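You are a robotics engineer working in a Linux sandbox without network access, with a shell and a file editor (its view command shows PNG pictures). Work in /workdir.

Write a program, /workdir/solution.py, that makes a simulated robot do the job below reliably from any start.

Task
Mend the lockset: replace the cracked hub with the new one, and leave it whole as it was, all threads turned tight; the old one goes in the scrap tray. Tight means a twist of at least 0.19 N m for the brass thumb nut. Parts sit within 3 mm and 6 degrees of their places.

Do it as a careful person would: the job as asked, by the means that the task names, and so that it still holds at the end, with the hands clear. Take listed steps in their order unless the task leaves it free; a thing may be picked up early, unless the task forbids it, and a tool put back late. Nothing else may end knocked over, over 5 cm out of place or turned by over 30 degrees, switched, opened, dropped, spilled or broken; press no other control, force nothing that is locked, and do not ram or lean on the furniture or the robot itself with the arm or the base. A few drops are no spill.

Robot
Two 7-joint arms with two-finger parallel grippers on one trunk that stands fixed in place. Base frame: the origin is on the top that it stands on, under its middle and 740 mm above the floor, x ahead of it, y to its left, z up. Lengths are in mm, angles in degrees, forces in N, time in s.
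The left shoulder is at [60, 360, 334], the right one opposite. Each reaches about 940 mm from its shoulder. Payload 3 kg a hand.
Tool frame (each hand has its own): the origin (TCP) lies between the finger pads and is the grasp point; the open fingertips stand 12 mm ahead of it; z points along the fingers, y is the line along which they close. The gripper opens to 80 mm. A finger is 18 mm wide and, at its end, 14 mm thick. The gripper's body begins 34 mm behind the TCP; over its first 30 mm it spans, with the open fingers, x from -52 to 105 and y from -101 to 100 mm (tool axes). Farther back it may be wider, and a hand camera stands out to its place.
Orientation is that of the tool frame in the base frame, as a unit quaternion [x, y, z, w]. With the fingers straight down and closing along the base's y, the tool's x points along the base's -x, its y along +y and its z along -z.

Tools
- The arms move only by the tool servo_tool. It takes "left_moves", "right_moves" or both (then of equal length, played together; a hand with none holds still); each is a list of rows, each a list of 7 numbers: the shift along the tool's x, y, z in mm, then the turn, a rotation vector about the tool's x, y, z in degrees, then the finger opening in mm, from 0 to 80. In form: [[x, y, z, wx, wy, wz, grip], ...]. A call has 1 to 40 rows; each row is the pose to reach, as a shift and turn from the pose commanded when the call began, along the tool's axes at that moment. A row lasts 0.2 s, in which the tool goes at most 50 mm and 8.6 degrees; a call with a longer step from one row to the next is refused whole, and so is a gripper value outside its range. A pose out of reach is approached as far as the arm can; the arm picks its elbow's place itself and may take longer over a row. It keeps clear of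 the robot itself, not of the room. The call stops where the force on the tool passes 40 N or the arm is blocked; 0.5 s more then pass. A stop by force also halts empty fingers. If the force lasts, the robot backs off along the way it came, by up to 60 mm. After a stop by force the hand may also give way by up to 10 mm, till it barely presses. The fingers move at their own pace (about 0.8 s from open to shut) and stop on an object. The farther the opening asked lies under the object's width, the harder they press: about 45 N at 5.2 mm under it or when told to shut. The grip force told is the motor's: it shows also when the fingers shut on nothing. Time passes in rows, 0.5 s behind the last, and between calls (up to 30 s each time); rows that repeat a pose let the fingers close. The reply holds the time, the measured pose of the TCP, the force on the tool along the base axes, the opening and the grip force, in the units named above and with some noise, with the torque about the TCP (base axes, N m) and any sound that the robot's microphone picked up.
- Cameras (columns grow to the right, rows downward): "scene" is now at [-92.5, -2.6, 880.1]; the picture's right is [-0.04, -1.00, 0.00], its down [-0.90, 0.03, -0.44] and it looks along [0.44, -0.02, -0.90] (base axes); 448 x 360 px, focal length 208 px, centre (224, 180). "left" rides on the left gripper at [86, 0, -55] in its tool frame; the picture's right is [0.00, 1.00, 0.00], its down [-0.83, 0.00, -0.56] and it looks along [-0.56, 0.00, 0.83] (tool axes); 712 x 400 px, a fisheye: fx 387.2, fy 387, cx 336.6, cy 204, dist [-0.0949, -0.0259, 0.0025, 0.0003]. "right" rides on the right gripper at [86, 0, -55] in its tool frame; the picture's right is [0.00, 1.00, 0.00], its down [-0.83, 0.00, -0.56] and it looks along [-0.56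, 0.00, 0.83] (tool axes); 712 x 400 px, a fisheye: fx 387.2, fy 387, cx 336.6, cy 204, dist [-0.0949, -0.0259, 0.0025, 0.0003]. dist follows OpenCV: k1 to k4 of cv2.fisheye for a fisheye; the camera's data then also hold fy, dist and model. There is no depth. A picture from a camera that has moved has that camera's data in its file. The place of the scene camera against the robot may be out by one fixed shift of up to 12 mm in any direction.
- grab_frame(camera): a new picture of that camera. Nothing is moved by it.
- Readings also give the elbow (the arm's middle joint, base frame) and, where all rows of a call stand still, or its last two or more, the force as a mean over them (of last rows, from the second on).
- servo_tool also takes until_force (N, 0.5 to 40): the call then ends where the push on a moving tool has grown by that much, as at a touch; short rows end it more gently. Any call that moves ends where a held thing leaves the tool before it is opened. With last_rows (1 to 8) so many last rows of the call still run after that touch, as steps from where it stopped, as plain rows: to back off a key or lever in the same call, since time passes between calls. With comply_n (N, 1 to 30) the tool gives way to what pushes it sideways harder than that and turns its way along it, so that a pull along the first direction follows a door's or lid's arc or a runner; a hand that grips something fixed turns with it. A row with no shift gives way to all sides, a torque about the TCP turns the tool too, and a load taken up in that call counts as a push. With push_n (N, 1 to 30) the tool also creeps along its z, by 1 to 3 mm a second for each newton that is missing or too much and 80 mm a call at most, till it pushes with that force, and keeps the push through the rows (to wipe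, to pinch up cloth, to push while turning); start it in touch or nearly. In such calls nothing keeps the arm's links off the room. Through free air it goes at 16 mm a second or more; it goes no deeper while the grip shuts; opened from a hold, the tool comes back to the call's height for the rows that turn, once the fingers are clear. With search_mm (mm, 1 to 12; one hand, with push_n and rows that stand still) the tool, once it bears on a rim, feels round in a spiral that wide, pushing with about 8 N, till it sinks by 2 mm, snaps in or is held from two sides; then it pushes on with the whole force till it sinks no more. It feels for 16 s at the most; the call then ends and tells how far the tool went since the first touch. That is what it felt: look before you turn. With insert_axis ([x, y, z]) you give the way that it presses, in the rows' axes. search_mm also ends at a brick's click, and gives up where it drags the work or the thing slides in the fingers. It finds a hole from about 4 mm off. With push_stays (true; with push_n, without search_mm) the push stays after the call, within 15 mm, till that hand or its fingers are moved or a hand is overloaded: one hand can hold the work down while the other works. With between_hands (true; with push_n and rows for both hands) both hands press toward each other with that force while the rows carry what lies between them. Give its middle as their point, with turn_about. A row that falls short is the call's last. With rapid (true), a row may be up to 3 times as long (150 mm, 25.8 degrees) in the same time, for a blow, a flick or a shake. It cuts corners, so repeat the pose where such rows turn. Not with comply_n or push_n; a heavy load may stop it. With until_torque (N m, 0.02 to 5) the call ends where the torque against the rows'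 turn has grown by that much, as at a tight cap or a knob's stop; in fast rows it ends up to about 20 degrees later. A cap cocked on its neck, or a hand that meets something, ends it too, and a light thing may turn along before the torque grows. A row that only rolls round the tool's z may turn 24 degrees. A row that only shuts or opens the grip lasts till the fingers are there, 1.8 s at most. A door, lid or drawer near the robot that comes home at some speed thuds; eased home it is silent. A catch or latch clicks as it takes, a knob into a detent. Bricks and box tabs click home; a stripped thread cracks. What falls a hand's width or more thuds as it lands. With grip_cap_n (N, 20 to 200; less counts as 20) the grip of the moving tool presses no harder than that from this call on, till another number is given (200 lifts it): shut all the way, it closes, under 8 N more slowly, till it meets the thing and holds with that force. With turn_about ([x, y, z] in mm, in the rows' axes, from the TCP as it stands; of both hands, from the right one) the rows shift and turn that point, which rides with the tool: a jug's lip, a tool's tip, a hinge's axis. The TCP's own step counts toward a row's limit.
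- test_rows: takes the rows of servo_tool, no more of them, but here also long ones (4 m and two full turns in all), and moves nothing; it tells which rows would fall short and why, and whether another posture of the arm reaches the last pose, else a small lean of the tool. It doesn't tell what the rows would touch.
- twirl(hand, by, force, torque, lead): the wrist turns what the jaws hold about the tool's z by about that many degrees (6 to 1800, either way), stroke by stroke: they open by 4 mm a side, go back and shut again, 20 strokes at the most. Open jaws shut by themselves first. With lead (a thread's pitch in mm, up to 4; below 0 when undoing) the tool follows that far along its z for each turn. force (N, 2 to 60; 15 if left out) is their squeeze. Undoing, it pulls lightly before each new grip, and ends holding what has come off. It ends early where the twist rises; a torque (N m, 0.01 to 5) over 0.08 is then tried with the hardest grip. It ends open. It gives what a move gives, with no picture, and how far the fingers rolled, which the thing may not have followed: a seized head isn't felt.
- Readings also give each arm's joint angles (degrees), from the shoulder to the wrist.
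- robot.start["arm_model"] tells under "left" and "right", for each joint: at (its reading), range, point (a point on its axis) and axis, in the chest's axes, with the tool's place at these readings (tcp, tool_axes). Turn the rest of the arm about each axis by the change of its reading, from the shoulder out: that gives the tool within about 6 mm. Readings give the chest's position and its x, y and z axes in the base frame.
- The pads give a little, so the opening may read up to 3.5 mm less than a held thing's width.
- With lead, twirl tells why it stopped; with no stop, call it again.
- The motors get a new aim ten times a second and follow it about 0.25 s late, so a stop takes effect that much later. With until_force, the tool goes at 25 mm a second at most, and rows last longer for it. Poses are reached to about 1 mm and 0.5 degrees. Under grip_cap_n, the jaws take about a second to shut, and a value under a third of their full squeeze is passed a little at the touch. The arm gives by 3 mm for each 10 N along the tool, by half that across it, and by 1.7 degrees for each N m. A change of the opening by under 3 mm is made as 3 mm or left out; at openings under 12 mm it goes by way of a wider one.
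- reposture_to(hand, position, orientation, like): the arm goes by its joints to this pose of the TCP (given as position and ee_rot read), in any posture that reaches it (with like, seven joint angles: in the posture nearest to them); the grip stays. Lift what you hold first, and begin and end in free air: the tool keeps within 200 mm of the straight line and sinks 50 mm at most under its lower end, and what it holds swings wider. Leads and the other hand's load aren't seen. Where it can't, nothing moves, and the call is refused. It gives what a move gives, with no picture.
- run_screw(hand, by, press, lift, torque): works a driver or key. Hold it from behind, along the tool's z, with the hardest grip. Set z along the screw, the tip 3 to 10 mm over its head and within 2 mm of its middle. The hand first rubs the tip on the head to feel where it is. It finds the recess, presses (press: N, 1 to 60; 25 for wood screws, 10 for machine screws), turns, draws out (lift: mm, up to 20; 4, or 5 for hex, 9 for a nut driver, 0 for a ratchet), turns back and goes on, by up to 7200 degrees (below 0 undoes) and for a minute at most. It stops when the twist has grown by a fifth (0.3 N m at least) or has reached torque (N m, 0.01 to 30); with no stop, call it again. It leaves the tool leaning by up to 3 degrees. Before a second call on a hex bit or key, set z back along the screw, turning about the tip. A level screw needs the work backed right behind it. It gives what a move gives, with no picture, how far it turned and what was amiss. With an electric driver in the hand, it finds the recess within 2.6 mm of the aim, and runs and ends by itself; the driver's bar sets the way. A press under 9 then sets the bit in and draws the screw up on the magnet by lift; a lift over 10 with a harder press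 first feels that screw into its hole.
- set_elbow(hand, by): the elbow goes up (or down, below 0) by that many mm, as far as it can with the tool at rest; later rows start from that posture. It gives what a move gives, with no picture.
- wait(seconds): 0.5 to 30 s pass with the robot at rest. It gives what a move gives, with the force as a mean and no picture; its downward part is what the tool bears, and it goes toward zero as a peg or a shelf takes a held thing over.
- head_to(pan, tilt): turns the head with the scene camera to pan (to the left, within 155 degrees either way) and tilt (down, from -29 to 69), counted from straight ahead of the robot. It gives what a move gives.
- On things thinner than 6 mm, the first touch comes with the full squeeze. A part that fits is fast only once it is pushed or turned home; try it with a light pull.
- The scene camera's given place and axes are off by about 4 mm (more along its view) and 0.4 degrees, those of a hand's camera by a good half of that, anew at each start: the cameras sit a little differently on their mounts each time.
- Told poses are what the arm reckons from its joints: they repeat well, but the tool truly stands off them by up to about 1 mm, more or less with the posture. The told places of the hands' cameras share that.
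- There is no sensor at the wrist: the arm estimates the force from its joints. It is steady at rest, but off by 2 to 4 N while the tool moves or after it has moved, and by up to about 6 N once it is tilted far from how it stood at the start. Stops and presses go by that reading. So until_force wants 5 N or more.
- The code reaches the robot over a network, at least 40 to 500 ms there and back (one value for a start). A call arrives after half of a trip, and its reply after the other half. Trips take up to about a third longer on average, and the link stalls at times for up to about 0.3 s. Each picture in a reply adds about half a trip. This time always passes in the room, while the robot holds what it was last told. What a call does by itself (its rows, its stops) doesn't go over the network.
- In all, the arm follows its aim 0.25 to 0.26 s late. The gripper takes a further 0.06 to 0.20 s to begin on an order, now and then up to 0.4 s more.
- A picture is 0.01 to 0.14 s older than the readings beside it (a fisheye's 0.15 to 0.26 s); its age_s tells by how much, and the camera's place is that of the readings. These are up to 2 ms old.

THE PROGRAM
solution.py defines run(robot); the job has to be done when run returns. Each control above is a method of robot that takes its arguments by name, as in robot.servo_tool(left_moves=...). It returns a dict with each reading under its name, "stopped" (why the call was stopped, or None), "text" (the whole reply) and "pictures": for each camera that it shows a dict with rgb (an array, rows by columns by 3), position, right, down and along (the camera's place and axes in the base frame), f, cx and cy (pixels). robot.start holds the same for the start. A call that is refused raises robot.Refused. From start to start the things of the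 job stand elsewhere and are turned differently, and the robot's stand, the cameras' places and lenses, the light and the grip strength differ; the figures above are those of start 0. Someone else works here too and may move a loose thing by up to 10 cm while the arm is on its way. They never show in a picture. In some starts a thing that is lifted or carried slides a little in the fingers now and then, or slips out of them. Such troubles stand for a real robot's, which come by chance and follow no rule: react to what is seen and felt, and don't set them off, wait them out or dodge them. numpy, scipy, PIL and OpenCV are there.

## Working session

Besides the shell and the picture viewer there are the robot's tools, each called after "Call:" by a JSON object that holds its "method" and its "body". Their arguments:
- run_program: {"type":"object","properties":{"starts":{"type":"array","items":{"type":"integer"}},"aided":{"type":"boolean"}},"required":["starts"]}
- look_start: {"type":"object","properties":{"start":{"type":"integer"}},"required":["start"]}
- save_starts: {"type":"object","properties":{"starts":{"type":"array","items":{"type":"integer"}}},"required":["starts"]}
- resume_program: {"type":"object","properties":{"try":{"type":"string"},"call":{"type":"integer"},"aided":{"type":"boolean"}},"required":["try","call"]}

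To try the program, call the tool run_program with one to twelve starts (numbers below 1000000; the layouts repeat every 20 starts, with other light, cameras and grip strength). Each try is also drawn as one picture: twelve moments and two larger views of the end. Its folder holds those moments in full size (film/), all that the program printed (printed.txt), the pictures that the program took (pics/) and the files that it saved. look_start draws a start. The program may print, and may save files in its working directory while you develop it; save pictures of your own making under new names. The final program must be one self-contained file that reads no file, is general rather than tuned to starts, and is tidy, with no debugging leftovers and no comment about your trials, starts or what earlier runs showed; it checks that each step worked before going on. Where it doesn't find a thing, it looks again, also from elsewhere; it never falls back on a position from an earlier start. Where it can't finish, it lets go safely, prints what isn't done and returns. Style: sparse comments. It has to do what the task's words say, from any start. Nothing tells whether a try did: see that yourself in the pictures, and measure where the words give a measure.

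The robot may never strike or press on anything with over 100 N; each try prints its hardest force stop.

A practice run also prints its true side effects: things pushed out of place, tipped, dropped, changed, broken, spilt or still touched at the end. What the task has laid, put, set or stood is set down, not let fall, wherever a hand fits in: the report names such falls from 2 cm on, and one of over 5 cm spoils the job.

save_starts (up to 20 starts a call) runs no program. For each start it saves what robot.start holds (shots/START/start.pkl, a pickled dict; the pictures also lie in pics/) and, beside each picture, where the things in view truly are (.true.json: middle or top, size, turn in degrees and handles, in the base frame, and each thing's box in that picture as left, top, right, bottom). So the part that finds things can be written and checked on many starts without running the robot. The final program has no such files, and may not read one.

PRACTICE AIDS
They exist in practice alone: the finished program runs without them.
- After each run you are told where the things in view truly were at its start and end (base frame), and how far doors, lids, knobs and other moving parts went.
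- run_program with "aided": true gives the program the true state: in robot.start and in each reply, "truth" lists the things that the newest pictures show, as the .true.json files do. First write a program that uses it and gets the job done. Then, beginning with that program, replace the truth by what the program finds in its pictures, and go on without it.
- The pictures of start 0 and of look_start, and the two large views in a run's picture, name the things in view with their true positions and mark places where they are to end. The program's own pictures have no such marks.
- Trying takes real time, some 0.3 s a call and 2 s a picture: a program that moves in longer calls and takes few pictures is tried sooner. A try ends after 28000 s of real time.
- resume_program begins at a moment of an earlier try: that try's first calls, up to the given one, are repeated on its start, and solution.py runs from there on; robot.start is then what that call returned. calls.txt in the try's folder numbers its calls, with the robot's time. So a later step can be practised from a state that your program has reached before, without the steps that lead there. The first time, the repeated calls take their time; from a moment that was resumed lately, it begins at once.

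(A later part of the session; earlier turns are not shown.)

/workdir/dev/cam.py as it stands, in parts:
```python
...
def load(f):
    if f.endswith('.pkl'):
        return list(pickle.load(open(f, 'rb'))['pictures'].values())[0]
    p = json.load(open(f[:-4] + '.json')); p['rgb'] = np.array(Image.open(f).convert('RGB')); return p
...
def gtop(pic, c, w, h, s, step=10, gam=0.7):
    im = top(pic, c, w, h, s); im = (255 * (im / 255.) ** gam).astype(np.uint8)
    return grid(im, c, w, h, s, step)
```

```bash
cd /workdir; cut -c1-210 runs/005_start0/printed.txt | grep -v -e "^{" -e elbow | head -52; cat runs/005_start0/calls.txt | tail -16
```

```text
MOVE left [400. 300. 300.] 80.0 {} -> [399.5 300.  300.2] [ 0.6  1.7 -1.1] 79.9 0.1 None t 79.1 []
MOVE left [500. 480. 330.] 80.0 {} -> [499.3 478.8 331. ] [ 0.9  1.4 -1. ] 79.9 0.0 None t 81.8 []
MOVE right [400. -50. 330.] 80.0 {} -> [399.3 -50.  329.9] [ 1.4  0.6 -1. ] 79.9 0.1 None t 84.1 []
MOVE right [325. 138. 120.] 58 {} -> [324.7 138.3 119.9] [-0.1 -0.9  0.5] 58.1 0.0 None t 87.2 []
MOVE right [325. 138.  80.] 58 {} -> [324.9 137.8  79.7] [ 1.4 -0.9  1.1] 58.1 0.0 None t 88.3 []
MOVE right [325. 138.  57.] 58 {'until_force': 8} -> [325.1 138.2  56.5] [ 1.3 -1.   1.7] 58.1 0.0 None t 90.3 []
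MOVE right [325. 138.  57.] 0 {'grip_cap_n': 30} -> [325.  138.1  56.5] [ 1.1 -0.8  1.9] 45.1 26.0 None t 91.8 []
MOVE right [325. 138. 100.] 0 {} -> [325.2 138.   99.6] [-0.3  0.5 -0.9] 45.1 26.0 None t 94.2 []
   TRUTH {'name': 'new hub', 'centre': [225.0, 23.0, 31.0], 'size': [19.0, 48.0, 38.0], 'yaw': -175.0, 'tilt': 0, 'foot_top_z': [12.0, 50.0]}
   TRUTH {'name': 'knob rose', 'centre': [325.0, 138.0, 92.0], 'size': [46.0, 46.0, 12.0], 'yaw': -90.0, 'tilt': 0, 'foot_top_z': [86.0, 99.0]}
   TRUTH {'name': 'cracked hub', 'centre': [325.0, 138.0, 35.0], 'size': [19.0, 48.0, 38.0], 'yaw': -90.0, 'tilt': 0, 'foot_top_z': [16.0, 54.0]}
MOVE right [445.  60. 100.] 0 {} -> [445.   59.9  99.7] [ 0.7  0.6 -1.2] 45.1 25.8 None t 96.0 []
MOVE right [445.  60.  36.] 0 {} -> [445.6  59.6  35.9] [-0.1 -1.   0.7] 45.1 26.4 None t 97.0 []
MOVE right [445.  60.  20.] 0 {'until_force': 6} -> [445.6  60.   25.3] [-1.4 -1.3  1. ] 45.1 25.8 stopped in row 8 (right hand): the force on the tool changed by as much as was asked; the commanded pose now li
MOVE right [445.6  60.   25.3] 60 {} -> [445.6  60.   25.2] [-1.2 -1.1  0.6] 60.3 0.1 None t 100.5 []
MOVE right [445.  60.  80.] 60 {} -> [444.6  59.7  79.7] [-1.  -0.8 -0.2] 60.3 0.1 None t 101.8 []
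   TRUTH {'name': 'knob rose', 'centre': [445.0, 60.0, 18.0], 'size': [46.0, 46.0, 12.0], 'yaw': -90.0, 'tilt': 0, 'foot_top_z': [12.0, 25.0]}
MOVE right [361. 109.  90.] 36 {} -> [360.3 108.8  90.4] [-1.  -0.7 -0.4] 38.1 0.0 None t 103.3 []
MOVE right [361. 109.  70.] 36 {} -> [360.  108.6  70.1] [-0.1 -0.9  0.6] 35.1 0.1 None t 104.6 []
MOVE right [361. 109.  58.] 36 {'until_force': 8} -> [360.8 108.6  57.8] [0.1 1.2 1.7] 35.1 0.1 None t 106.2 []
time_s: 180.8
right_position: [360.5, 108.3, 60.2]
right_ee_rot: [0.573, 0.819, 0.001, 0.003]
right_force: [1.1, -0.9, 0.1]
right_mean force: [1.13, -0.96, 0.11]
right_wrist_torque: [0.15, 0.13, -0.04]
right_gripper_width: 38.1
right_grip_force: 0.0
right_joint angles: [2.9, 46.7, 53.3, 120.7, -58.2, 43.7, -195.2]
fingers rolled: -921.0
strokes: 7
   TRUTH {'name': 'brass thumb nut', 'centre': [289.0, 231.0, 50.0], 'size': [25.0, 25.0, 14.0], 'yaw': -90.0, 'tilt': 0, 'foot_top_z': [43.0, 57.0]}
   TRUTH {'name': 'brass thumb nut', 'centre': [360.0, 108.0, 52.0], 'size': [25.0, 25.0, 14.0], 'yaw': 103.0, 'tilt': 0, 'foot_top_z': [45.0, 59.0]}
time_s: 255.7
right_position: [360.5, 108.5, 62.0]
right_ee_rot: [0.57, 0.822, 0.004, 0.0]
right_force: [0.5, 0.4, -0.7]
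right_mean force: [0.53, 0.31, -0.67]
right_wrist_torque: [0.06, -0.12, -0.06]
right_gripper_width: 37.7
right_grip_force: 0.0
right_joint angles: [2.4, 46.7, 53.7, 120.9, -58.3, 43.5, -195.7]
fingers rolled: -900.0
strokes: 6
   TRUTH {'name': 'brass thumb nut', 'centre': [289.0, 231.0, 50.0], 'size': [25.0, 25.0, 14.0], 'yaw': -90.0, 'tilt': 0, 'foot_top_z': [43.0, 57.0]}
   TRUTH {'name': 'brass thumb nut', 'centre': [360.0, 108.0, 54.0], 'size': [25.0, 25.0, 14.0], 'yaw': -84.0, 'tilt': 0, 'foot_top_z': [47.0, 61.0]}
time_s: 287.3
right_position: [360.9, 108.1, 67.8]
right_ee_rot: [0.571, 0.821, 0.004, -0.005]
right_force: [0.0, -0.5, -0.8]
right_wrist_torque: [0.1, -0.03, -0.06]
right_gripper_width: 23.7
63 101.8 s servo_tool
64 102.0 s grab_frame
65 103.3 s servo_tool
66 104.6 s servo_tool
67 104.8 s grab_frame
68 106.2 s servo_tool
69 180.8 s twirl
70 181.0 s grab_frame
71 255.7 s twirl
72 255.9 s grab_frame
73 287.3 s twirl
74 287.5 s grab_frame
75 289.7 s servo_tool
76 289.9 s grab_frame
77 291.7 s servo_tool
78 292.9 s servo_tool
```

```bash
cd /workdir; cat > dev/base.py <<'E'
import numpy as np, cv2, pickle
from scipy.spatial.transform import Rotation as Rot

def down(yaw=0.0, pitch=0.0):
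    return Rot.from_euler('z', yaw, degrees=True) * Rot.from_euler('y', -pitch, degrees=True) * Rot.from_quat([0, 1, 0, 0])

def wrap(a, period=360.0):
    return (a + period / 2) % period - period / 2

class Arm:
    def __init__(s, robot, side):
        s.robot, s.side = robot, side
        s.take(robot.start); s.sync(); s.grip = 0.0 if s.squeeze > 5 else s.width
    def take(s, r):
        s.r = r
        s.pos = np.array(r[s.side + '_position']); s.rot = Rot.from_quat(r[s.side + '_ee_rot'])
        s.force = np.array(r[s.side + '_force']); s.width = r[s.side + '_gripper_width']; s.squeeze = r[s.side + '_grip_force']
        return r
    def sync(s):
        s.p, s.R = s.pos.copy(), s.rot
        m = s.rot.as_matrix()
        yaw = np.degrees(np.arctan2(-m[0, 1], m[1, 1]))
        sg = 1 if s.side == 'right' else -1
        guess = np.degrees(np.arctan2(s.pos[1] + 360 * sg, s.pos[0] - 60)) - sg * s.r[s.side + '_joint angles'][6]
        s.yaw = guess + wrap(yaw - guess); s.pitch = np.degrees(np.arcsin(-m[2, 0] * -1))
    def move(s, p=None, yaw=None, pitch=0.0, grip=None, step=40, hold=0, **kw):
        p = s.p if p is None else np.array(p, float); yaw = s.yaw if yaw is None else yaw
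        g = s.grip if grip is None else grip
        n = int(max(1, np.ceil(np.linalg.norm(p - s.p) / step), np.ceil(np.hypot(yaw - s.yaw, pitch - s.pitch) / 7.5)))
        rows = []
        for t in np.arange(1, n + 1) / n:
            R = down(s.yaw + t * (yaw - s.yaw), s.pitch + t * (pitch - s.pitch))
            rows.append([*s.R.inv().apply(t * (p - s.p)), *(s.R.inv() * R).as_rotvec(degrees=True), g])
        rows += [rows[-1]] * hold
        r = s.take(s.robot.servo_tool(**{s.side + '_moves': [[float(v) for v in x] for x in rows]}, **kw))
        s.grip = g
        print('MV', s.side[0], np.round(p, 1), round(yaw, 1), g, kw or '', '->', s.pos, s.force, s.width, s.squeeze, (r['stopped'] or '')[:70], 't', r['time_s'])
        if r['stopped'] or 'push_n' in kw:
            s.sync(); s.yaw = yaw if abs(s.yaw - yaw) < 1 else s.yaw
        else:
            s.p, s.R, s.yaw, s.pitch = p, R, yaw, pitch
            if np.linalg.norm(s.pos - p) > 5: raise RuntimeError('fell short ' + r['text'])
        return r
    def view(s, at, dist, yaw, pitch, name, **kw):
        R = down(yaw, pitch)
        s.move(np.array(at, float) - R.apply(np.array([86, 0, -55.]) + dist * np.array([-.56, 0, .83])), yaw, pitch, hold=1, **kw)
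        return s.snap(name)
    def snap(s, name):
        r = s.robot.grab_frame(camera=s.side)
        pickle.dump(dict(r, pos=s.pos, quat=s.rot.as_quat(), width=s.width), open(name + '.pkl', 'wb'))
        return r
    def say(s, r):
        s.take(r); s.sync()
        print('TW', s.pos, round(s.yaw, 1), s.force, s.r[s.side + '_wrist_torque'], s.width, s.squeeze, {k: v for k, v in r.items() if not k.startswith(('left', 'right', 'chest', 'head', 'text', 'truth', 'pictures'))})
def show(r, *names):
    for t in r.get('truth', []):
        if any(n in t['name'] for n in names) and 'centre' in t: print('   TRUTH', *t.values())
E
cat dev/base.py > solution.py; cat >> solution.py <<'E'

def run(robot):
    A = Arm(robot, 'right'); print(A.yaw, A.pitch)
    px, py = 445, 130
    A.move([px, py, 90], 90); A.move([px, py, 36]); A.move([px, py, 20], step=2, until_force=6)
    A.move(grip=40); A.move([px, py, 90], hold=1); show(A.snap('n0d'), 'nut')
    x, y, px, py = 289, 231, 445, 190
    A.move([x, y, 90], 90, grip=36)
    A.move([x, y, 70], hold=1); A.snap('n10')
    A.move([x, y, 58], step=5, until_force=8)
    for j in range(4):
        r = robot.twirl(hand='right', by=-1440, force=30, lead=-0.8); A.say(r); show(A.snap(f'n1{j+1}'), 'nut')
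        if r['right_grip_force'] > 3: break
    A.grip = 0
    A.move(A.p + [0, 0, 30], step=5); show(A.snap('n1u'), 'nut')
    A.move([px, py, 90], 90); A.move([px, py, 36]); A.move([px, py, 20], step=2, until_force=6)
    A.move(grip=40); A.move([px, py, 90], hold=1); show(A.snap('n1d'), 'nut')
    A.move([325, 170, 120], 0, grip=36)
    A.view([325, 170, 43], 170, 0, -20, 'c0')
    A.move([325, 188, 80], 0, hold=1); A.snap('c1')
    A.move([325, 188, 57], step=5, until_force=8); A.move(grip=0, grip_cap_n=50); A.snap('c2')
    A.move([325, 188, 75], step=3, hold=1); show(A.snap('c3'), 'cover')
    A.move([325, 188, 100], step=8, hold=1); show(A.snap('c4'), 'cover')
    A.move([205, 218, 100]); A.move([205, 218, 40]); A.move([205, 218, 20], step=2, until_force=6)
    A.move(grip=40); A.move([205, 218, 100], hold=1); show(A.snap('c5'), 'cover')
    A.move([325, 170, 130], 0, grip=80)
    show(A.view([325, 170, 30], 170, 0, -34, 'i0'), 'lever', 'hub', 'case')
    A.view([315, 150, 30], 135, 0, -10, 'i1')
    A.view([315, 150, 30], 145, 90, -25, 'i2')
    A.view([315, 150, 30], 135, 180, 0, 'i3')
    A.move([325, 170, 130], 90)
E
```

```text
(no output)
```

Call:
{"method": "resume_program", "body": {"try": "005_start0", "call": 75, "aided": true}}

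```text
start 0: the program ran to its end; ended at 531 s after 52 calls; force stops 0; side effects: none; picture: runs/006_start0/film.png
truly, at the start (base frame, mm): new hub middle [225.0, 23.0, 31.0], turned -175.0 degrees; lock cover middle [325.0, 170.0, 49.0], turned -90.0 degrees; knob rose middle [325.0, 138.0, 49.0], turned -90.0 degrees; porcelain door knob middle [325.0, 138.0, 64.0], turned -90.0 degrees; brass thumb nut middle [289.0, 231.0, 50.0], turned -90.0 degrees; brass thumb nut middle [361.0, 109.0, 50.0], turned -90.0 degrees; scrap tray top [405.0, -145.0, 16.0], turned -90.0 degrees; lock leaflet middle [605.0, 170.0, 133.0], turned -90.0 degrees; wax tin middle [890.0, 410.0, 175.0], turned 90.0 degrees; filler spreader middle [831.0, -357.0, 169.0], turned 95.0 degrees; paint brush middle [952.0, -32.0, 167.0], turned 170.0 degrees; wax pad middle [880.0, 570.0, 175.0]; mud pan middle [1000.0, -350.0, 190.0], turned 90.0 degrees; scrap tray middle [405.0, -145.0, 23.0], turned -90.0 degrees
truly, at the end (base frame, mm): new hub middle [225.0, 23.0, 31.0], turned -175.0 degrees; latch lever middle [305.0, 160.0, 32.0], turned -90.0 degrees; lock cover middle [204.0, 202.0, 21.0], turned -90.0 degrees; knob rose middle [445.0, 60.0, 18.0], turned -90.0 degrees; porcelain door knob middle [424.0, 470.0, 57.0], turned -90.0 degrees; brass thumb nut middle [445.0, 189.0, 19.0], turned 76.0 degrees; brass thumb nut middle [444.0, 130.0, 19.0], turned 75.0 degrees; cracked hub middle [324.0, 138.0, 35.0], turned -90.0 degrees; scrap tray top [405.0, -145.0, 16.0], turned -90.0 degrees; lock case middle [324.0, 179.0, 34.0], turned -90.0 degrees; lock work board middle [325.0, 170.0, 24.0], turned -90.0 degrees; lock leaflet middle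 [605.0, 170.0, 133.0], turned -90.0 degrees; scrap tray middle [405.0, -145.0, 23.0], turned -90.0 degrees; wax pad middle [880.0, 570.0, 175.0]; wax tin middle [890.0, 410.0, 175.0], turned 90.0 degrees
truly, parts that move: small spray bottle trigger turns from 0 (shut) to 20 (open) degrees: -0 at the start, -0 to -0 on the way, -0 at the end
.] 90 40  -> [444.8 189.5  90.4] [ 0.1 -0.1  0.1] 39.6 0.1  t 491.5
   TRUTH brass thumb nut [445.0, 189.0, 19.0] [25.0, 25.0, 14.0] 76.0 0 [12.0, 26.0]
   TRUTH brass thumb nut [444.0, 130.0, 19.0] [25.0, 25.0, 14.0] 75.0 0 [12.0, 26.0]
MV r [325. 170. 120.] 0 36  -> [324.5 170.2 119.6] [0.9 1.  1.5] 35.5 0.0  t 495.0
MV r [345.8 170.  127.1] 0 36  -> [345.5 170.2 127. ] [-0.3 -2.8 -0.5] 35.5 0.0  t 496.5
MV r [325. 188.  80.] 0 36  -> [324.  188.6  80. ] [ 0.2 -1.   0.8] 35.5 0.1  t 498.3
MV r [325. 188.  57.] 0 36 {'until_force': 8} -> [324.6 188.5  57. ] [ 0.8 -0.5  0.9] 35.5 0.1  t 500.3
MV r [325. 188.  57.] 0 0 {'grip_cap_n': 50} -> [324.6 188.3  56.9] [ 0.8 -2.6  3. ] 17.8 45.0  t 501.6
MV r [325. 188.  75.] 0 0  -> [324.5 188.3  75.1] [ 1.3 -0.8 -2.2] 17.8 45.1  t 503.9
   TRUTH lock cover [324.0, 171.0, 67.0] [150.0, 100.0, 17.0] -90.0 0 [58.0, 75.0]
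MV r [325. 188. 100.] 0 0  -> [324.5 187.9  99.7] [-1.5 -0.9 -2.8] 17.8 45.2  t 505.9
   TRUTH lock cover [324.0, 171.0, 92.0] [150.0, 100.0, 17.0] -90.0 0 [83.0, 100.0]
MV r [205. 218. 100.] 0 0  -> [204.6 218.6  99.5] [-0.2 -1.4 -2.7] 17.8 44.9  t 507.7
MV r [205. 218.  40.] 0 0  -> [204.5 219.3  39.4] [ 1.  -2.3 -2.1] 17.8 44.8  t 508.8
MV r [205. 218.  20.] 0 0 {'until_force': 6} -> [204.6 219.4  28.8] [ 1.6 -1.4 -2.2] 17.8 44.9 stopped in row 8 (right hand): the force on the tool changed by as muc t 511.1
MV r [204.6 219.4  28.8] 0 40  -> [204.6 219.4  28.8] [ 1.2 -1.3  0.6] 40.0 0.0  t 512.5
MV r [205. 218. 100.] 0 40  -> [204.9 217.8  99.8] [ 0.7 -1.3  1. ] 40.0 0.0  t 513.8
   TRUTH lock cover [204.0, 202.0, 21.0] [150.0, 100.0, 17.0] -90.0 0 [12.0, 29.0]
MV r [325. 170. 130.] 0 80  -> [325.2 169.6 130. ] [ 0.7  0.1 -0.6] 79.9 0.1  t 515.6
MV r [365.5 170.  106.5] 0 80  -> [365.5 169.6 107.4] [-0.6 -1.8  0. ] 79.9 0.0  t 517.5
   TRUTH new hub [225.0, 23.0, 31.0] [19.0, 48.0, 38.0] -175.0 0 [12.0, 50.0]
   TRUTH latch lever [305.0, 160.0, 32.0] [65.0, 14.0, 12.0] -90.0 0 [26.0, 38.0]
   TRUTH cracked hub [324.0, 138.0, 35.0] [19.0, 48.0, 38.0] -90.0 0 [16.0, 54.0]
   TRUTH lock case [324.0, 179.0, 34.0] [167.0, 100.0, 43.0] -90.0 0 [12.0, 55.0]
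MV r [335.1 150.   84.4] 0 80  -> [334.9 149.3  84.7] [-0.2 -1.4  0. ] 79.9 0.0  t 519.5
MV r [315.  182.   87.2] 90 80  -> [315.7 181.1  87.3] [ 0.7 -1.5  2.5] 79.9 0.1  t 523.3
MV r [304.6 150.   87. ] 180 80  -> [304.9 149.5  87.2] [0.7 0.6 1.3] 79.9 0.1  t 527.0
MV r [325. 170. 130.] 90 80  -> [324.7 169.  130.8] [-0.8 -0.7 -0.4] 79.9 0.1  t 530.4
```

```bash
cd /workdir; grep TW runs/006_start0/printed.txt | cut -c1-260;  python3 -c "
import sys; sys.path.insert(0,'dev')
from cam import *
d='runs/006_start0/'
g=lambda n: (255*(load(d+n+'.pkl')['rgb'][::-1,::-1]/255.)**.75).astype(np.uint8)
Image.fromarray(np.vstack([np.hstack([g('n1u'),g('c0')]),np.hstack([g('c4'),g('i0')]),np.hstack([g('i2'),g('i3')])])).save('v/c.png')
Image.fromarray(gtop(load(d+'i0.pkl'),[325,170,38],200,120,7)).save('v/a.png')
"
```

```text
TW [288.6 230.2  59.9] 289.4 [ 1.3 -1.2 -0.6] [0.09, 0.06, -0.07] 38.1 0.0 {'stopped': None, 'time_s': 371.7, 'fingers rolled': -920.0, 'strokes': 6}
TW [288.6 230.   62.3] 289.6 [ 1.2 -0.4  0.3] [0.08, 0.0, 0.0] 38.1 0.1 {'stopped': None, 'time_s': 446.0, 'fingers rolled': -900.0, 'strokes': 6}
TW [288.6 230.2  68.1] 289.7 [-0.6 -0.4 -2.3] [0.01, -0.11, 0.06] 23.7 25.3 {'stopped': 'it has come off its thread and is still held', 'time_s': 477.8, 'fingers rolled': -360.0, 'strokes': 3}
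```

View /workdir/v/c.png

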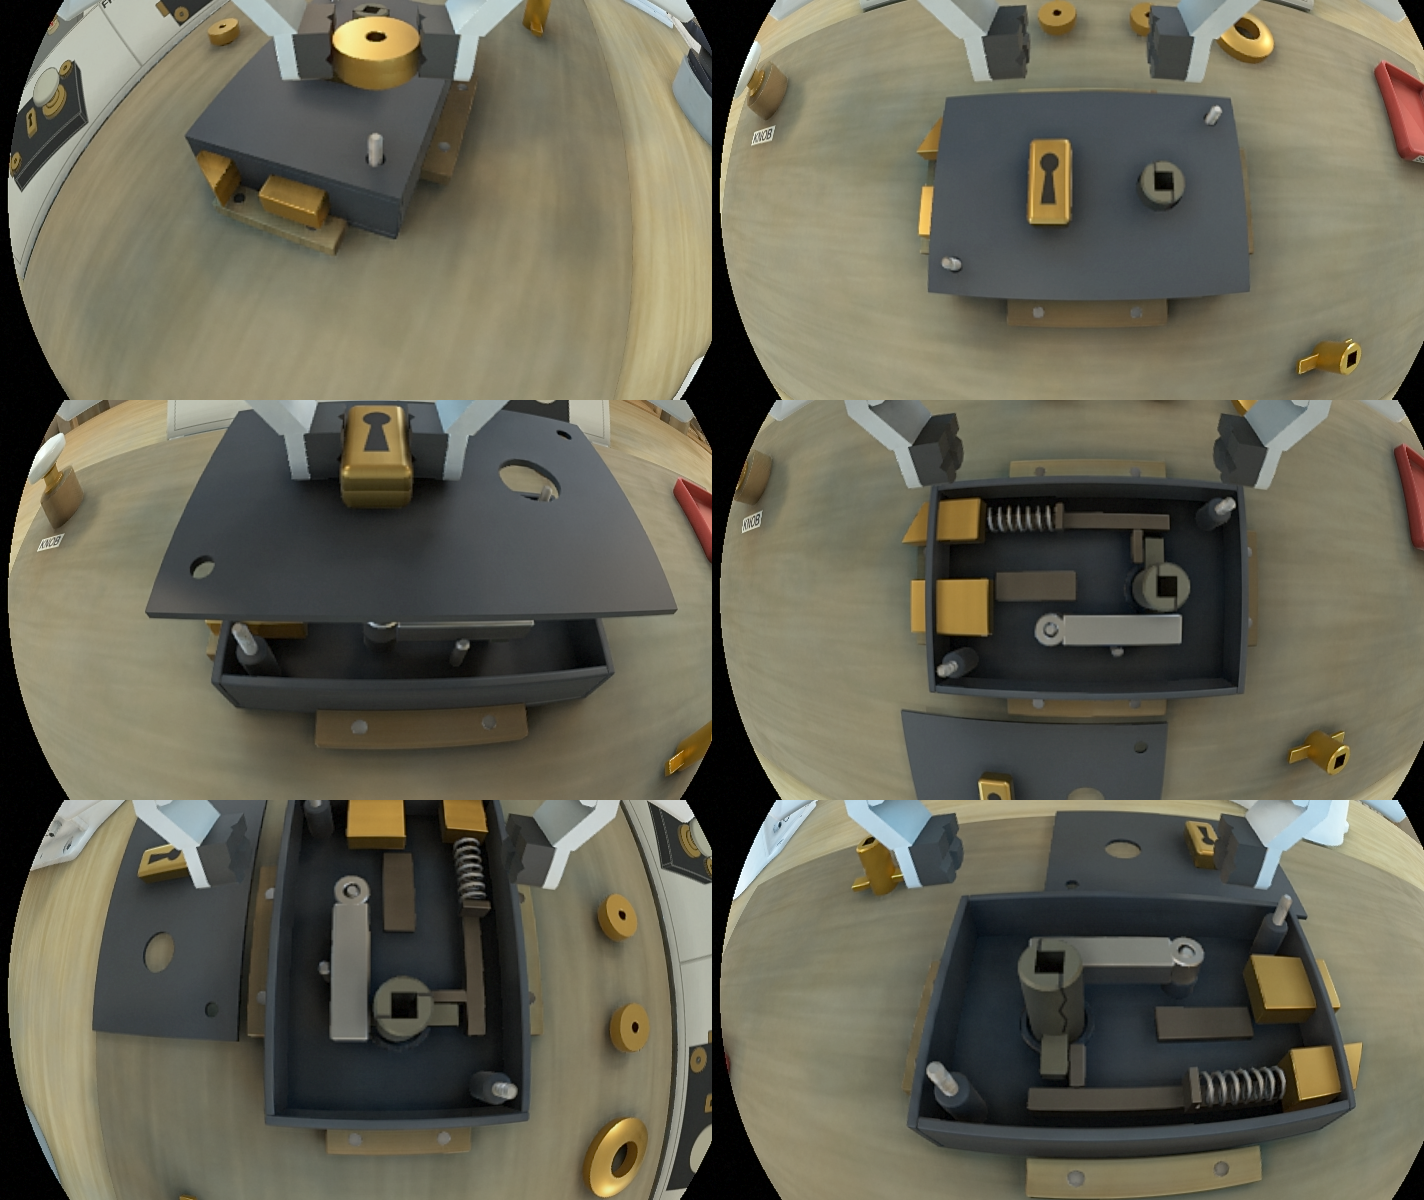

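View /workdir/v/a.png

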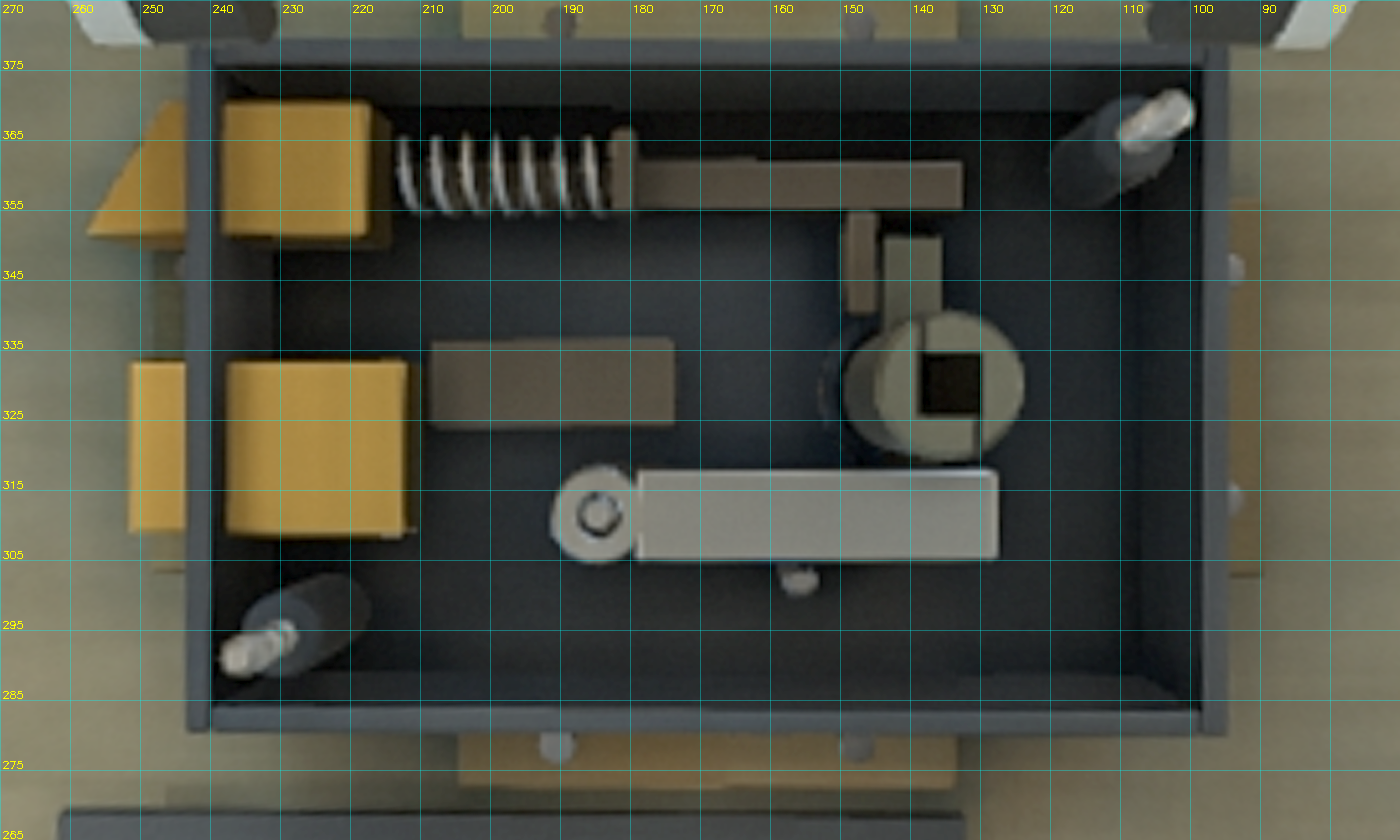

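```bash
cd /workdir; tail -2 runs/006_start0/calls.txt; cat dev/base.py > solution.py; cat >> solution.py <<'E'

def probe(A, x, y, z0, z1, offs):
    for dx, dy in offs:
        A.move([x + dx, y + dy, z0], step=8)
        A.move([x + dx, y + dy, z1], step=2, until_force=7)
        print('   PROBE', dx, dy, 'off', np.round(A.pos - [x, y, z1], 1), A.force)
        if (dx, dy) != (0, 0): A.move([A.p[0], A.p[1], z0], step=6)

def run(robot):
    A = Arm(robot, 'right'); print(A.yaw, A.pitch)
    A.move([305, 171, 70], 90, grip=22, hold=3); A.snap('l0')
    A.move([305, 171, 41], step=4, until_force=7); A.move(grip=0, grip_cap_n=40); A.snap('l1')
    lp = A.pos.copy()
    A.move([305, 171, 65], step=4, hold=1); show(A.snap('l2'), 'lever')
    A.move([305, 171, 85]); A.move([445, 270, 85]); A.move([445, 270, 36]); A.move([445, 270, 20], step=2, until_force=6)
    lq = A.pos.copy()
    A.move(grip=24); A.move([445, 270, 70], hold=1); show(A.snap('l3'), 'lever')
    A.move([445, 270, 90]); A.move([324.5, 150, 90], grip=32, hold=1); A.snap('j0')
    A.move([324.5, 138, 70]); A.move([324.5, 138, 52], step=4, until_force=7); A.move(grip=0); A.snap('h1')
    hp = A.pos.copy()
    A.move([324.5, 138, 90], step=5, hold=1); show(A.snap('h2'), 'hub')
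    A.move([324.5, 138, 105]); A.move([405, -145, 105], hold=1); A.snap('h3'); A.move([405, -145, 60]); A.move([405, -145, 45], step=2, until_force=6)
    A.move(grip=34); A.move([405, -145, 100], hold=1); show(A.snap('h4'), 'hub')
    A.move([325, 150, 110], grip=80)
    A.view([315, 150, 25], 140, 90, -25, 'j1')
    A.view([315, 150, 25], 135, 0, -10, 'j2')
    A.move([225, 23, 100], 5, grip=80)
    A.move([235, 23, 70], 5, hold=1); A.snap('m0')
    A.move([225, 30, 70], 95, hold=1); A.snap('m1')
    A.move([215, 23, 70], 185, hold=1); A.snap('m2')
    A.move([225, 23, 70], 5, grip=32)
    A.move([225, 23, 48], step=4, until_force=7); A.move(grip=0); A.snap('m3')
    A.move([225, 23, 105], step=10); A.move([hp[0], hp[1], 105], 90, hold=1); show(A.snap('m4'), 'hub')
    A.move([hp[0], hp[1], 62], step=8, hold=1); A.snap('m5')
    probe(A, hp[0], hp[1], 62, hp[2] - 2, [(0, -1.2), (0, -2.2), (0, 0)])
    show(A.snap('m6'), 'hub', 'case'); A.move(grip=32); A.move([hp[0], 150, 90], hold=1); show(A.snap('m7'), 'hub')
    A.move([lq[0], lq[1], 85], grip=24); A.move([lq[0], lq[1], 45]); A.move(lq, step=4); A.move(grip=0)
    A.move([lq[0], lq[1], 85], step=10); A.move([lp[0], lp[1], 85]); A.move([lp[0], lp[1], 58], step=8, hold=1); show(A.snap('l5'), 'lever')
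    probe(A, lp[0], lp[1], 58, lp[2] - 2, [(0, 1.2), (0, 2.2), (0, 0)])
    show(A.snap('l6'), 'lever', 'case'); A.move(grip=22); A.move([lp[0], lp[1], 90], step=8, hold=1); show(A.snap('l7'), 'lever', 'hub')
E
```

```text
126 527.2 s grab_frame
127 530.4 s servo_tool
```

Call:
{"method": "resume_program", "body": {"try": "006_start0", "call": 127, "aided": true}}

```text
start 0: the program ran to its end; ended at 644 s after 84 calls; force stops 0; side effects: none; picture: runs/007_start0/film.png
truly, at the start (base frame, mm): new hub middle [225.0, 23.0, 31.0], turned -175.0 degrees; lock cover middle [325.0, 170.0, 49.0], turned -90.0 degrees; knob rose middle [325.0, 138.0, 49.0], turned -90.0 degrees; porcelain door knob middle [325.0, 138.0, 64.0], turned -90.0 degrees; brass thumb nut middle [289.0, 231.0, 50.0], turned -90.0 degrees; brass thumb nut middle [361.0, 109.0, 50.0], turned -90.0 degrees; scrap tray top [405.0, -145.0, 16.0], turned -90.0 degrees; lock leaflet middle [605.0, 170.0, 133.0], turned -90.0 degrees; wax tin middle [890.0, 410.0, 175.0], turned 90.0 degrees; filler spreader middle [831.0, -357.0, 169.0], turned 95.0 degrees; paint brush middle [952.0, -32.0, 167.0], turned 170.0 degrees; wax pad middle [880.0, 570.0, 175.0]; mud pan middle [1000.0, -350.0, 190.0], turned 90.0 degrees; scrap tray middle [405.0, -145.0, 23.0], turned -90.0 degrees
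truly, at the end (base frame, mm): new hub middle [324.0, 137.0, 35.0], turned -90.0 degrees; latch lever middle [305.0, 160.0, 32.0], turned -90.0 degrees; lock cover middle [204.0, 201.0, 21.0], turned -90.0 degrees; knob rose middle [445.0, 60.0, 18.0], turned -90.0 degrees; porcelain door knob middle [424.0, 470.0, 57.0], turned -90.0 degrees; brass thumb nut middle [445.0, 189.0, 19.0], turned 78.0 degrees; brass thumb nut middle [444.0, 130.0, 19.0], turned 75.0 degrees; cracked hub middle [405.0, -145.0, 35.0], turned -90.0 degrees; scrap tray top [405.0, -145.0, 16.0], turned -90.0 degrees; lock case middle [324.0, 178.0, 34.0], turned -90.0 degrees; lock work board middle [325.0, 170.0, 24.0], turned -90.0 degrees; lock leaflet middle [605.0, 170.0, 133.0], turned -90.0 degrees; scrap tray middle [405.0, -145.0, 23.0], turned -90.0 degrees; wax pad middle [880.0, 570.0, 175.0]; wax tin middle [890.0, 410.0, 175.0], turned 90.0 degrees; small spray bottle middle [840.0, 750.0, 272.0], turned 90.0 degrees
hub [405.0, -145.0, 35.0] [19.0, 48.0, 38.0] -90.0 0 [16.0, 54.0]
MV r [445.1 270.8  85. ] 90 24  -> [444.5 270.4  85.2] [-0.3 -0.2  0.2] 24.4 0.1  t 618.7
MV r [445.1 270.8  45. ] 90 24  -> [445.  270.4  45.3] [0.  0.7 0. ] 24.4 0.2  t 619.8
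MV r [445.1 270.8  26.2] 90 24  -> [445.4 270.9  26. ] [-1.  -0.5  2.7] 24.4 0.1  t 621.5
MV r [445.1 270.8  26.2] 90 0  -> [445.6 270.8  26. ] [-1.1 -0.8  2.9] 13.3 38.7  t 622.7
MV r [445.1 270.8  85. ] 90 0  -> [445.3 270.7  85.7] [-0.9 -0.6 -0.7] 13.3 38.1  t 624.7
MV r [305.5 170.7  85. ] 90 0  -> [306.2 169.8  84.9] [ 0.   0.8 -0.8] 13.3 37.6  t 626.5
MV r [305.5 170.7  58. ] 90 0  -> [305.6 170.3  57.4] [0.1 0.1 0.2] 13.3 37.3  t 628.2
   TRUTH latch lever [305.0, 160.0, 49.0] [65.0, 14.0, 12.0] -90.0 1 [43.0, 56.0]
MV r [305.5 171.9  58. ] 90 0  -> [305.5 171.2  57.1] [-0.6 -0.8 -0.2] 13.3 38.2  t 629.4
MV r [305.5 171.9  38.5] 90 0 {'until_force': 7} -> [306.1 171.5  50.9] [-0.8 -1.4  2.3] 13.3 38.2 stopped in row 6 (right hand): the force on the tool changed by as muc t 631.3
   PROBE 0 1.2 off [ 0.6  0.8 12.4] [-0.8 -1.4  2.3]
MV r [306.1 171.5  58. ] 90 0  -> [305.5 171.4  57.5] [-1.4 -0.4 -0.9] 13.3 38.2  t 632.4
MV r [305.5 172.9  58. ] 90 0  -> [304.7 172.9  57.7] [-0.9 -0.7 -0.2] 13.3 37.8  t 633.3
MV r [305.5 172.9  38.5] 90 0 {'until_force': 7} -> [305.5 173.8  52. ] [-0.5 -1.3  0.8] 13.3 38.4 stopped in row 6 (right hand): the force on the tool changed by as muc t 635.3
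   PROBE 0 2.2 off [ 0.   3.1 13.5] [-0.5 -1.3  0.8]
MV r [305.5 173.8  58. ] 90 0  -> [305.1 173.4  58.5] [ 0.2 -0.3 -1.1] 13.3 38.2  t 636.2
MV r [305.5 170.7  58. ] 90 0  -> [304.9 169.8  58.2] [ 0.8  0.3 -0.9] 13.3 37.7  t 637.0
MV r [305.5 170.7  38.5] 90 0 {'until_force': 7} -> [305.4 170.2  40.4] [ 1.2 -1.   2.6] 13.3 38.0 stopped in row 10 (right hand): the force on the tool changed by as mu t 640.0
   PROBE 0 0 off [-0.1 -0.5  1.9] [ 1.2 -1.   2.6]
   TRUTH latch lever [305.0, 160.0, 32.0] [65.0, 14.0, 12.0] -90.0 0 [26.0, 38.0]
   TRUTH lock case [324.0, 178.0, 34.0] [167.0, 100.0, 43.0] -90.0 0 [12.0, 55.0]
MV r [305.4 170.2  40.4] 90 22  -> [304.4 170.   40.2] [ 0.6 -1.2  2.3] 22.2 0.1  t 641.7
MV r [305.5 170.7  90. ] 90 22  -> [304.7 170.1  90.5] [-0.2  0.2 -1.2] 22.2 0.1  t 644.0
   TRUTH new hub [324.0, 137.0, 35.0] [19.0, 48.0, 38.0] -90.0 0 [16.0, 54.0]
   TRUTH latch lever [305.0, 160.0, 32.0] [65.0, 14.0, 12.0] -90.0 0 [26.0, 38.0]
   TRUTH cracked hub [405.0, -145.0, 35.0] [19.0, 48.0, 38.0] -90.0 0 [16.0, 54.0]
```

```bash
cd /workdir; grep -e PROBE -e TRUTH -e "until" -e "cap" runs/007_start0/printed.txt | cut -c1-150
```

```text
MV r [305. 171.  41.] 90 22 {'until_force': 7} -> [305.2 170.7  40.3] [ 1.  -1.1  0.4] 22.2 0.0  t 534.6
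MV r [305. 171.  41.] 90 0 {'grip_cap_n': 40} -> [305.5 170.7  40.5] [ 0.8 -1.1  0.9] 13.3 36.7  t 535.9
   TRUTH latch lever [305.0, 160.0, 56.0] [65.0, 14.0, 12.0] -90.0 0 [50.0, 62.0]
MV r [445. 270.  20.] 90 0 {'until_force': 6} -> [445.1 270.8  26.2] [0.3 0.5 2.4] 13.3 37.0 stopped in row 7 (right hand): the force on the tool chan
   TRUTH latch lever [445.0, 261.0, 18.0] [65.0, 14.0, 12.0] -90.0 0 [12.0, 24.0]
MV r [324.5 138.   52. ] 90 32 {'until_force': 7} -> [324.7 137.8  52.1] [-0.1 -0.8  1.5] 32.2 0.0  t 553.1
   TRUTH new hub [225.0, 23.0, 31.0] [19.0, 48.0, 38.0] -175.0 0 [12.0, 50.0]
   TRUTH cracked hub [323.0, 139.0, 72.0] [19.0, 48.0, 38.0] -90.0 0 [53.0, 91.0]
MV r [ 405. -145.   45.] 90 0 {'until_force': 6} -> [ 404.9 -145.    52.2] [-0.4 -0.1  1. ] 18.5 35.4 stopped in row 6 (right hand): the force on the 
   TRUTH new hub [225.0, 23.0, 31.0] [19.0, 48.0, 38.0] -175.0 0 [12.0, 50.0]
   TRUTH cracked hub [405.0, -145.0, 35.0] [19.0, 48.0, 38.0] -90.0 0 [16.0, 54.0]
MV r [225.  23.  48.] 5 32 {'until_force': 7} -> [225.1  23.6  48.4] [ 0.1 -0.4  1.2] 31.8 0.1  t 593.4
   TRUTH new hub [324.0, 138.0, 87.0] [19.0, 48.0, 38.0] -90.0 1 [68.0, 107.0]
   TRUTH cracked hub [405.0, -145.0, 35.0] [19.0, 48.0, 38.0] -90.0 0 [16.0, 54.0]
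MV r [324.6 136.6  50.2] 90 0 {'until_force': 7} -> [324.9 137.2  52.5] [-0.5  1.6  5.8] 18.5 35.7  t 605.8
   PROBE 0 -1.2 off [ 0.3 -0.6  2.3] [-0.5  1.6  5.8]
MV r [324.6 135.6  50.2] 90 0 {'until_force': 7} -> [324.8 136.5  52.2] [-1.6  0.5  2.2] 18.5 35.8 stopped in row 6 (right hand): the force on the too
   PROBE 0 -2.2 off [ 0.2 -1.3  2. ] [-1.6  0.5  2.2]
MV r [324.6 137.8  50.2] 90 0 {'until_force': 7} -> [324.8 137.1  54.3] [ 0.3  0.9 -0.6] 18.5 35.6 stopped in row 6 (right hand): the force on the too
   PROBE 0 0 off [ 0.2 -0.7  4.1] [ 0.3  0.9 -0.6]
   TRUTH new hub [324.0, 137.0, 37.0] [19.0, 48.0, 38.0] -90.0 0 [18.0, 56.0]
   TRUTH cracked hub [405.0, -145.0, 35.0] [19.0, 48.0, 38.0] -90.0 0 [16.0, 54.0]
   TRUTH lock case [324.0, 178.0, 34.0] [167.0, 100.0, 43.0] -90.0 0 [12.0, 55.0]
   TRUTH new hub [324.0, 137.0, 35.0] [19.0, 48.0, 38.0] -90.0 0 [16.0, 54.0]
   TRUTH cracked hub [405.0, -145.0, 35.0] [19.0, 48.0, 38.0] -90.0 0 [16.0, 54.0]
   TRUTH latch lever [305.0, 160.0, 49.0] [65.0, 14.0, 12.0] -90.0 1 [43.0, 56.0]
MV r [305.5 171.9  38.5] 90 0 {'until_force': 7} -> [306.1 171.5  50.9] [-0.8 -1.4  2.3] 13.3 38.2 stopped in row 6 (right hand): the force on the too
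   PROBE 0 1.2 off [ 0.6  0.8 12.4] [-0.8 -1.4  2.3]
MV r [305.5 172.9  38.5] 90 0 {'until_force': 7} -> [305.5 173.8  52. ] [-0.5 -1.3  0.8] 13.3 38.4 stopped in row 6 (right hand): the force on the too
   PROBE 0 2.2 off [ 0.   3.1 13.5] [-0.5 -1.3  0.8]
MV r [305.5 170.7  38.5] 90 0 {'until_force': 7} -> [305.4 170.2  40.4] [ 1.2 -1.   2.6] 13.3 38.0 stopped in row 10 (right hand): the force on the to
   PROBE 0 0 off [-0.1 -0.5  1.9] [ 1.2 -1.   2.6]
   TRUTH latch lever [305.0, 160.0, 32.0] [65.0, 14.0, 12.0] -90.0 0 [26.0, 38.0]
   TRUTH lock case [324.0, 178.0, 34.0] [167.0, 100.0, 43.0] -90.0 0 [12.0, 55.0]
   TRUTH new hub [324.0, 137.0, 35.0] [19.0, 48.0, 38.0] -90.0 0 [16.0, 54.0]
   TRUTH latch lever [305.0, 160.0, 32.0] [65.0, 14.0, 12.0] -90.0 0 [26.0, 38.0]
   TRUTH cracked hub [405.0, -145.0, 35.0] [19.0, 48.0, 38.0] -90.0 0 [16.0, 54.0]
```

```bash
cd /workdir; python3 -c "
import sys; sys.path.insert(0,'dev')
from cam import *
d='runs/007_start0/'
g=lambda n: (255*(load(d+n+'.pkl')['rgb'][::-1,::-1]/255.)**.75).astype(np.uint8)
c=lambda n: g(n)[:300,150:600]
Image.fromarray(np.vstack([np.hstack([c(n) for n in r]) for r in [['l1','l2','l5'],['j0','j1','h2'],['m0','m1','m2'],['m4','m5','h4']]])).save('v/c.png')
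"
```

```text
(no output)
```

View /workdir/v/c.png

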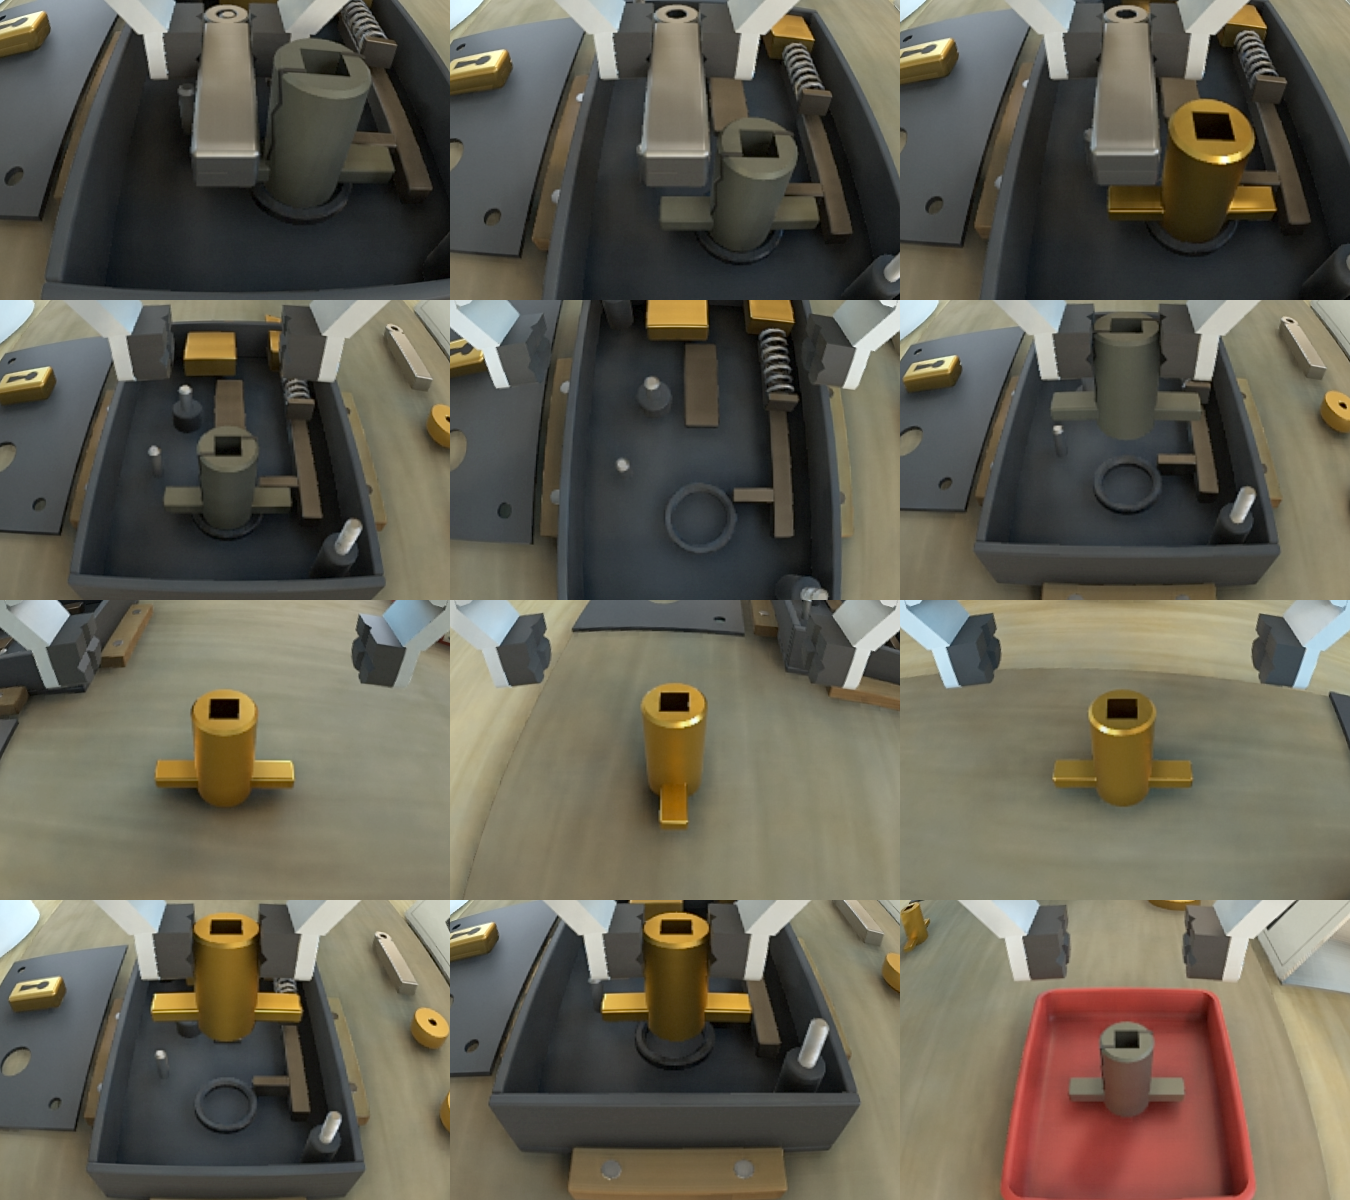

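```bash
cd /workdir; cat >> dev/base.py <<'E'
def tq(A):
    return A.r[A.side + '_wrist_torque'][2]
def roll(A, by, grip, dz=0.0, step=23.5, pre=None, hold=0, **kw):
    n = int(np.ceil(abs(by) / step))
    rows = [[0, 0, -dz * k / n, 0, 0, -by * k / n, grip] for k in range(1, n + 1)]
    if pre is not None: rows = [[0, 0, 0, 0, 0, 0, grip]] + rows
    rows += [rows[-1]] * hold
    r = A.take(A.robot.servo_tool(**{A.side + '_moves': rows}, **kw))
    A.grip = grip
    if r['stopped'] or 'push_n' in kw: A.sync()
    else:
        A.yaw += by; A.R = A.R * Rot.from_euler('z', -by, degrees=True); A.p = A.p + [0, 0, dz]
    m = A.rot.as_matrix()
    print('RL', by, grip, kw or '', '->', A.pos, round(A.yaw, 1), round(wrap(np.degrees(np.arctan2(-m[0, 1], m[1, 1])) - A.yaw), 1), A.force, tq(A), A.width, A.squeeze, (r['stopped'] or '')[:90], r['time_s'], r.get('sound', ''))
    return r
E
cat dev/base.py > solution.py; cat >> solution.py <<'E'

def run(robot):
    L = Arm(robot, 'left'); A = Arm(robot, 'right')
    L.move([400, 300, 300]); L.move([500, 480, 330])
    A.move([400, -50, 330])
    x, y = 289, 231
    A.move([x, y, 120], 0, grip=34); A.move([x, y, 70]); A.move([x, y, 58], step=5, until_force=8)
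    A.move(grip=0, grip_cap_n=30)
    for k in range(7): roll(A, 1.0, 0, hold=2)
    roll(A, 283, 0, dz=.6)
    for k in range(7):
        roll(A, -290, 33, pre=1); roll(A, 290, 0, dz=.65, pre=1); 
        if k in (3, 6): show(A.snap(f'u{k}'), 'nut')
    roll(A, -200, 33, pre=1)
    r = robot.twirl(hand='right', by=-300, force=30, lead=-0.8); A.say(r); show(A.snap('u9'), 'nut')
    A.grip = 0
    z = A.p[2]
    A.move([x, y, 85], step=8)
    A.move([x, y, 85], 280)
    for dx in (2.2, 1.4, 0.7, 0):
        A.move([x + dx, y, 75], step=8); A.move([x + dx, y, 56], step=2, until_force=7); show(A.snap('p'), 'nut')
        if dx: A.move([A.p[0], A.p[1], 75], step=8)
    A.move(A.p - [0, 0, 1])
    for k in range(10):
        r = roll(A, -290, 0, dz=-.65, pre=1, until_torque=0.2)
        if k in (0, 1, 3): show(A.snap(f's{k}'), 'nut')
        if r['stopped']: break
        roll(A, 290, 33, pre=1)
    show(A.snap('s9'), 'nut')
    roll(A, 60, 33, pre=1); A.move(grip=0, grip_cap_n=60)
    for k in range(20): roll(A, -1.5, 0, hold=2)
    print(A.r['text'][-300:]); show(A.snap('s10'), 'nut')
    A.move(grip=33); A.move([x, y, 100], step=8)
E
```

```text
(no output)
```

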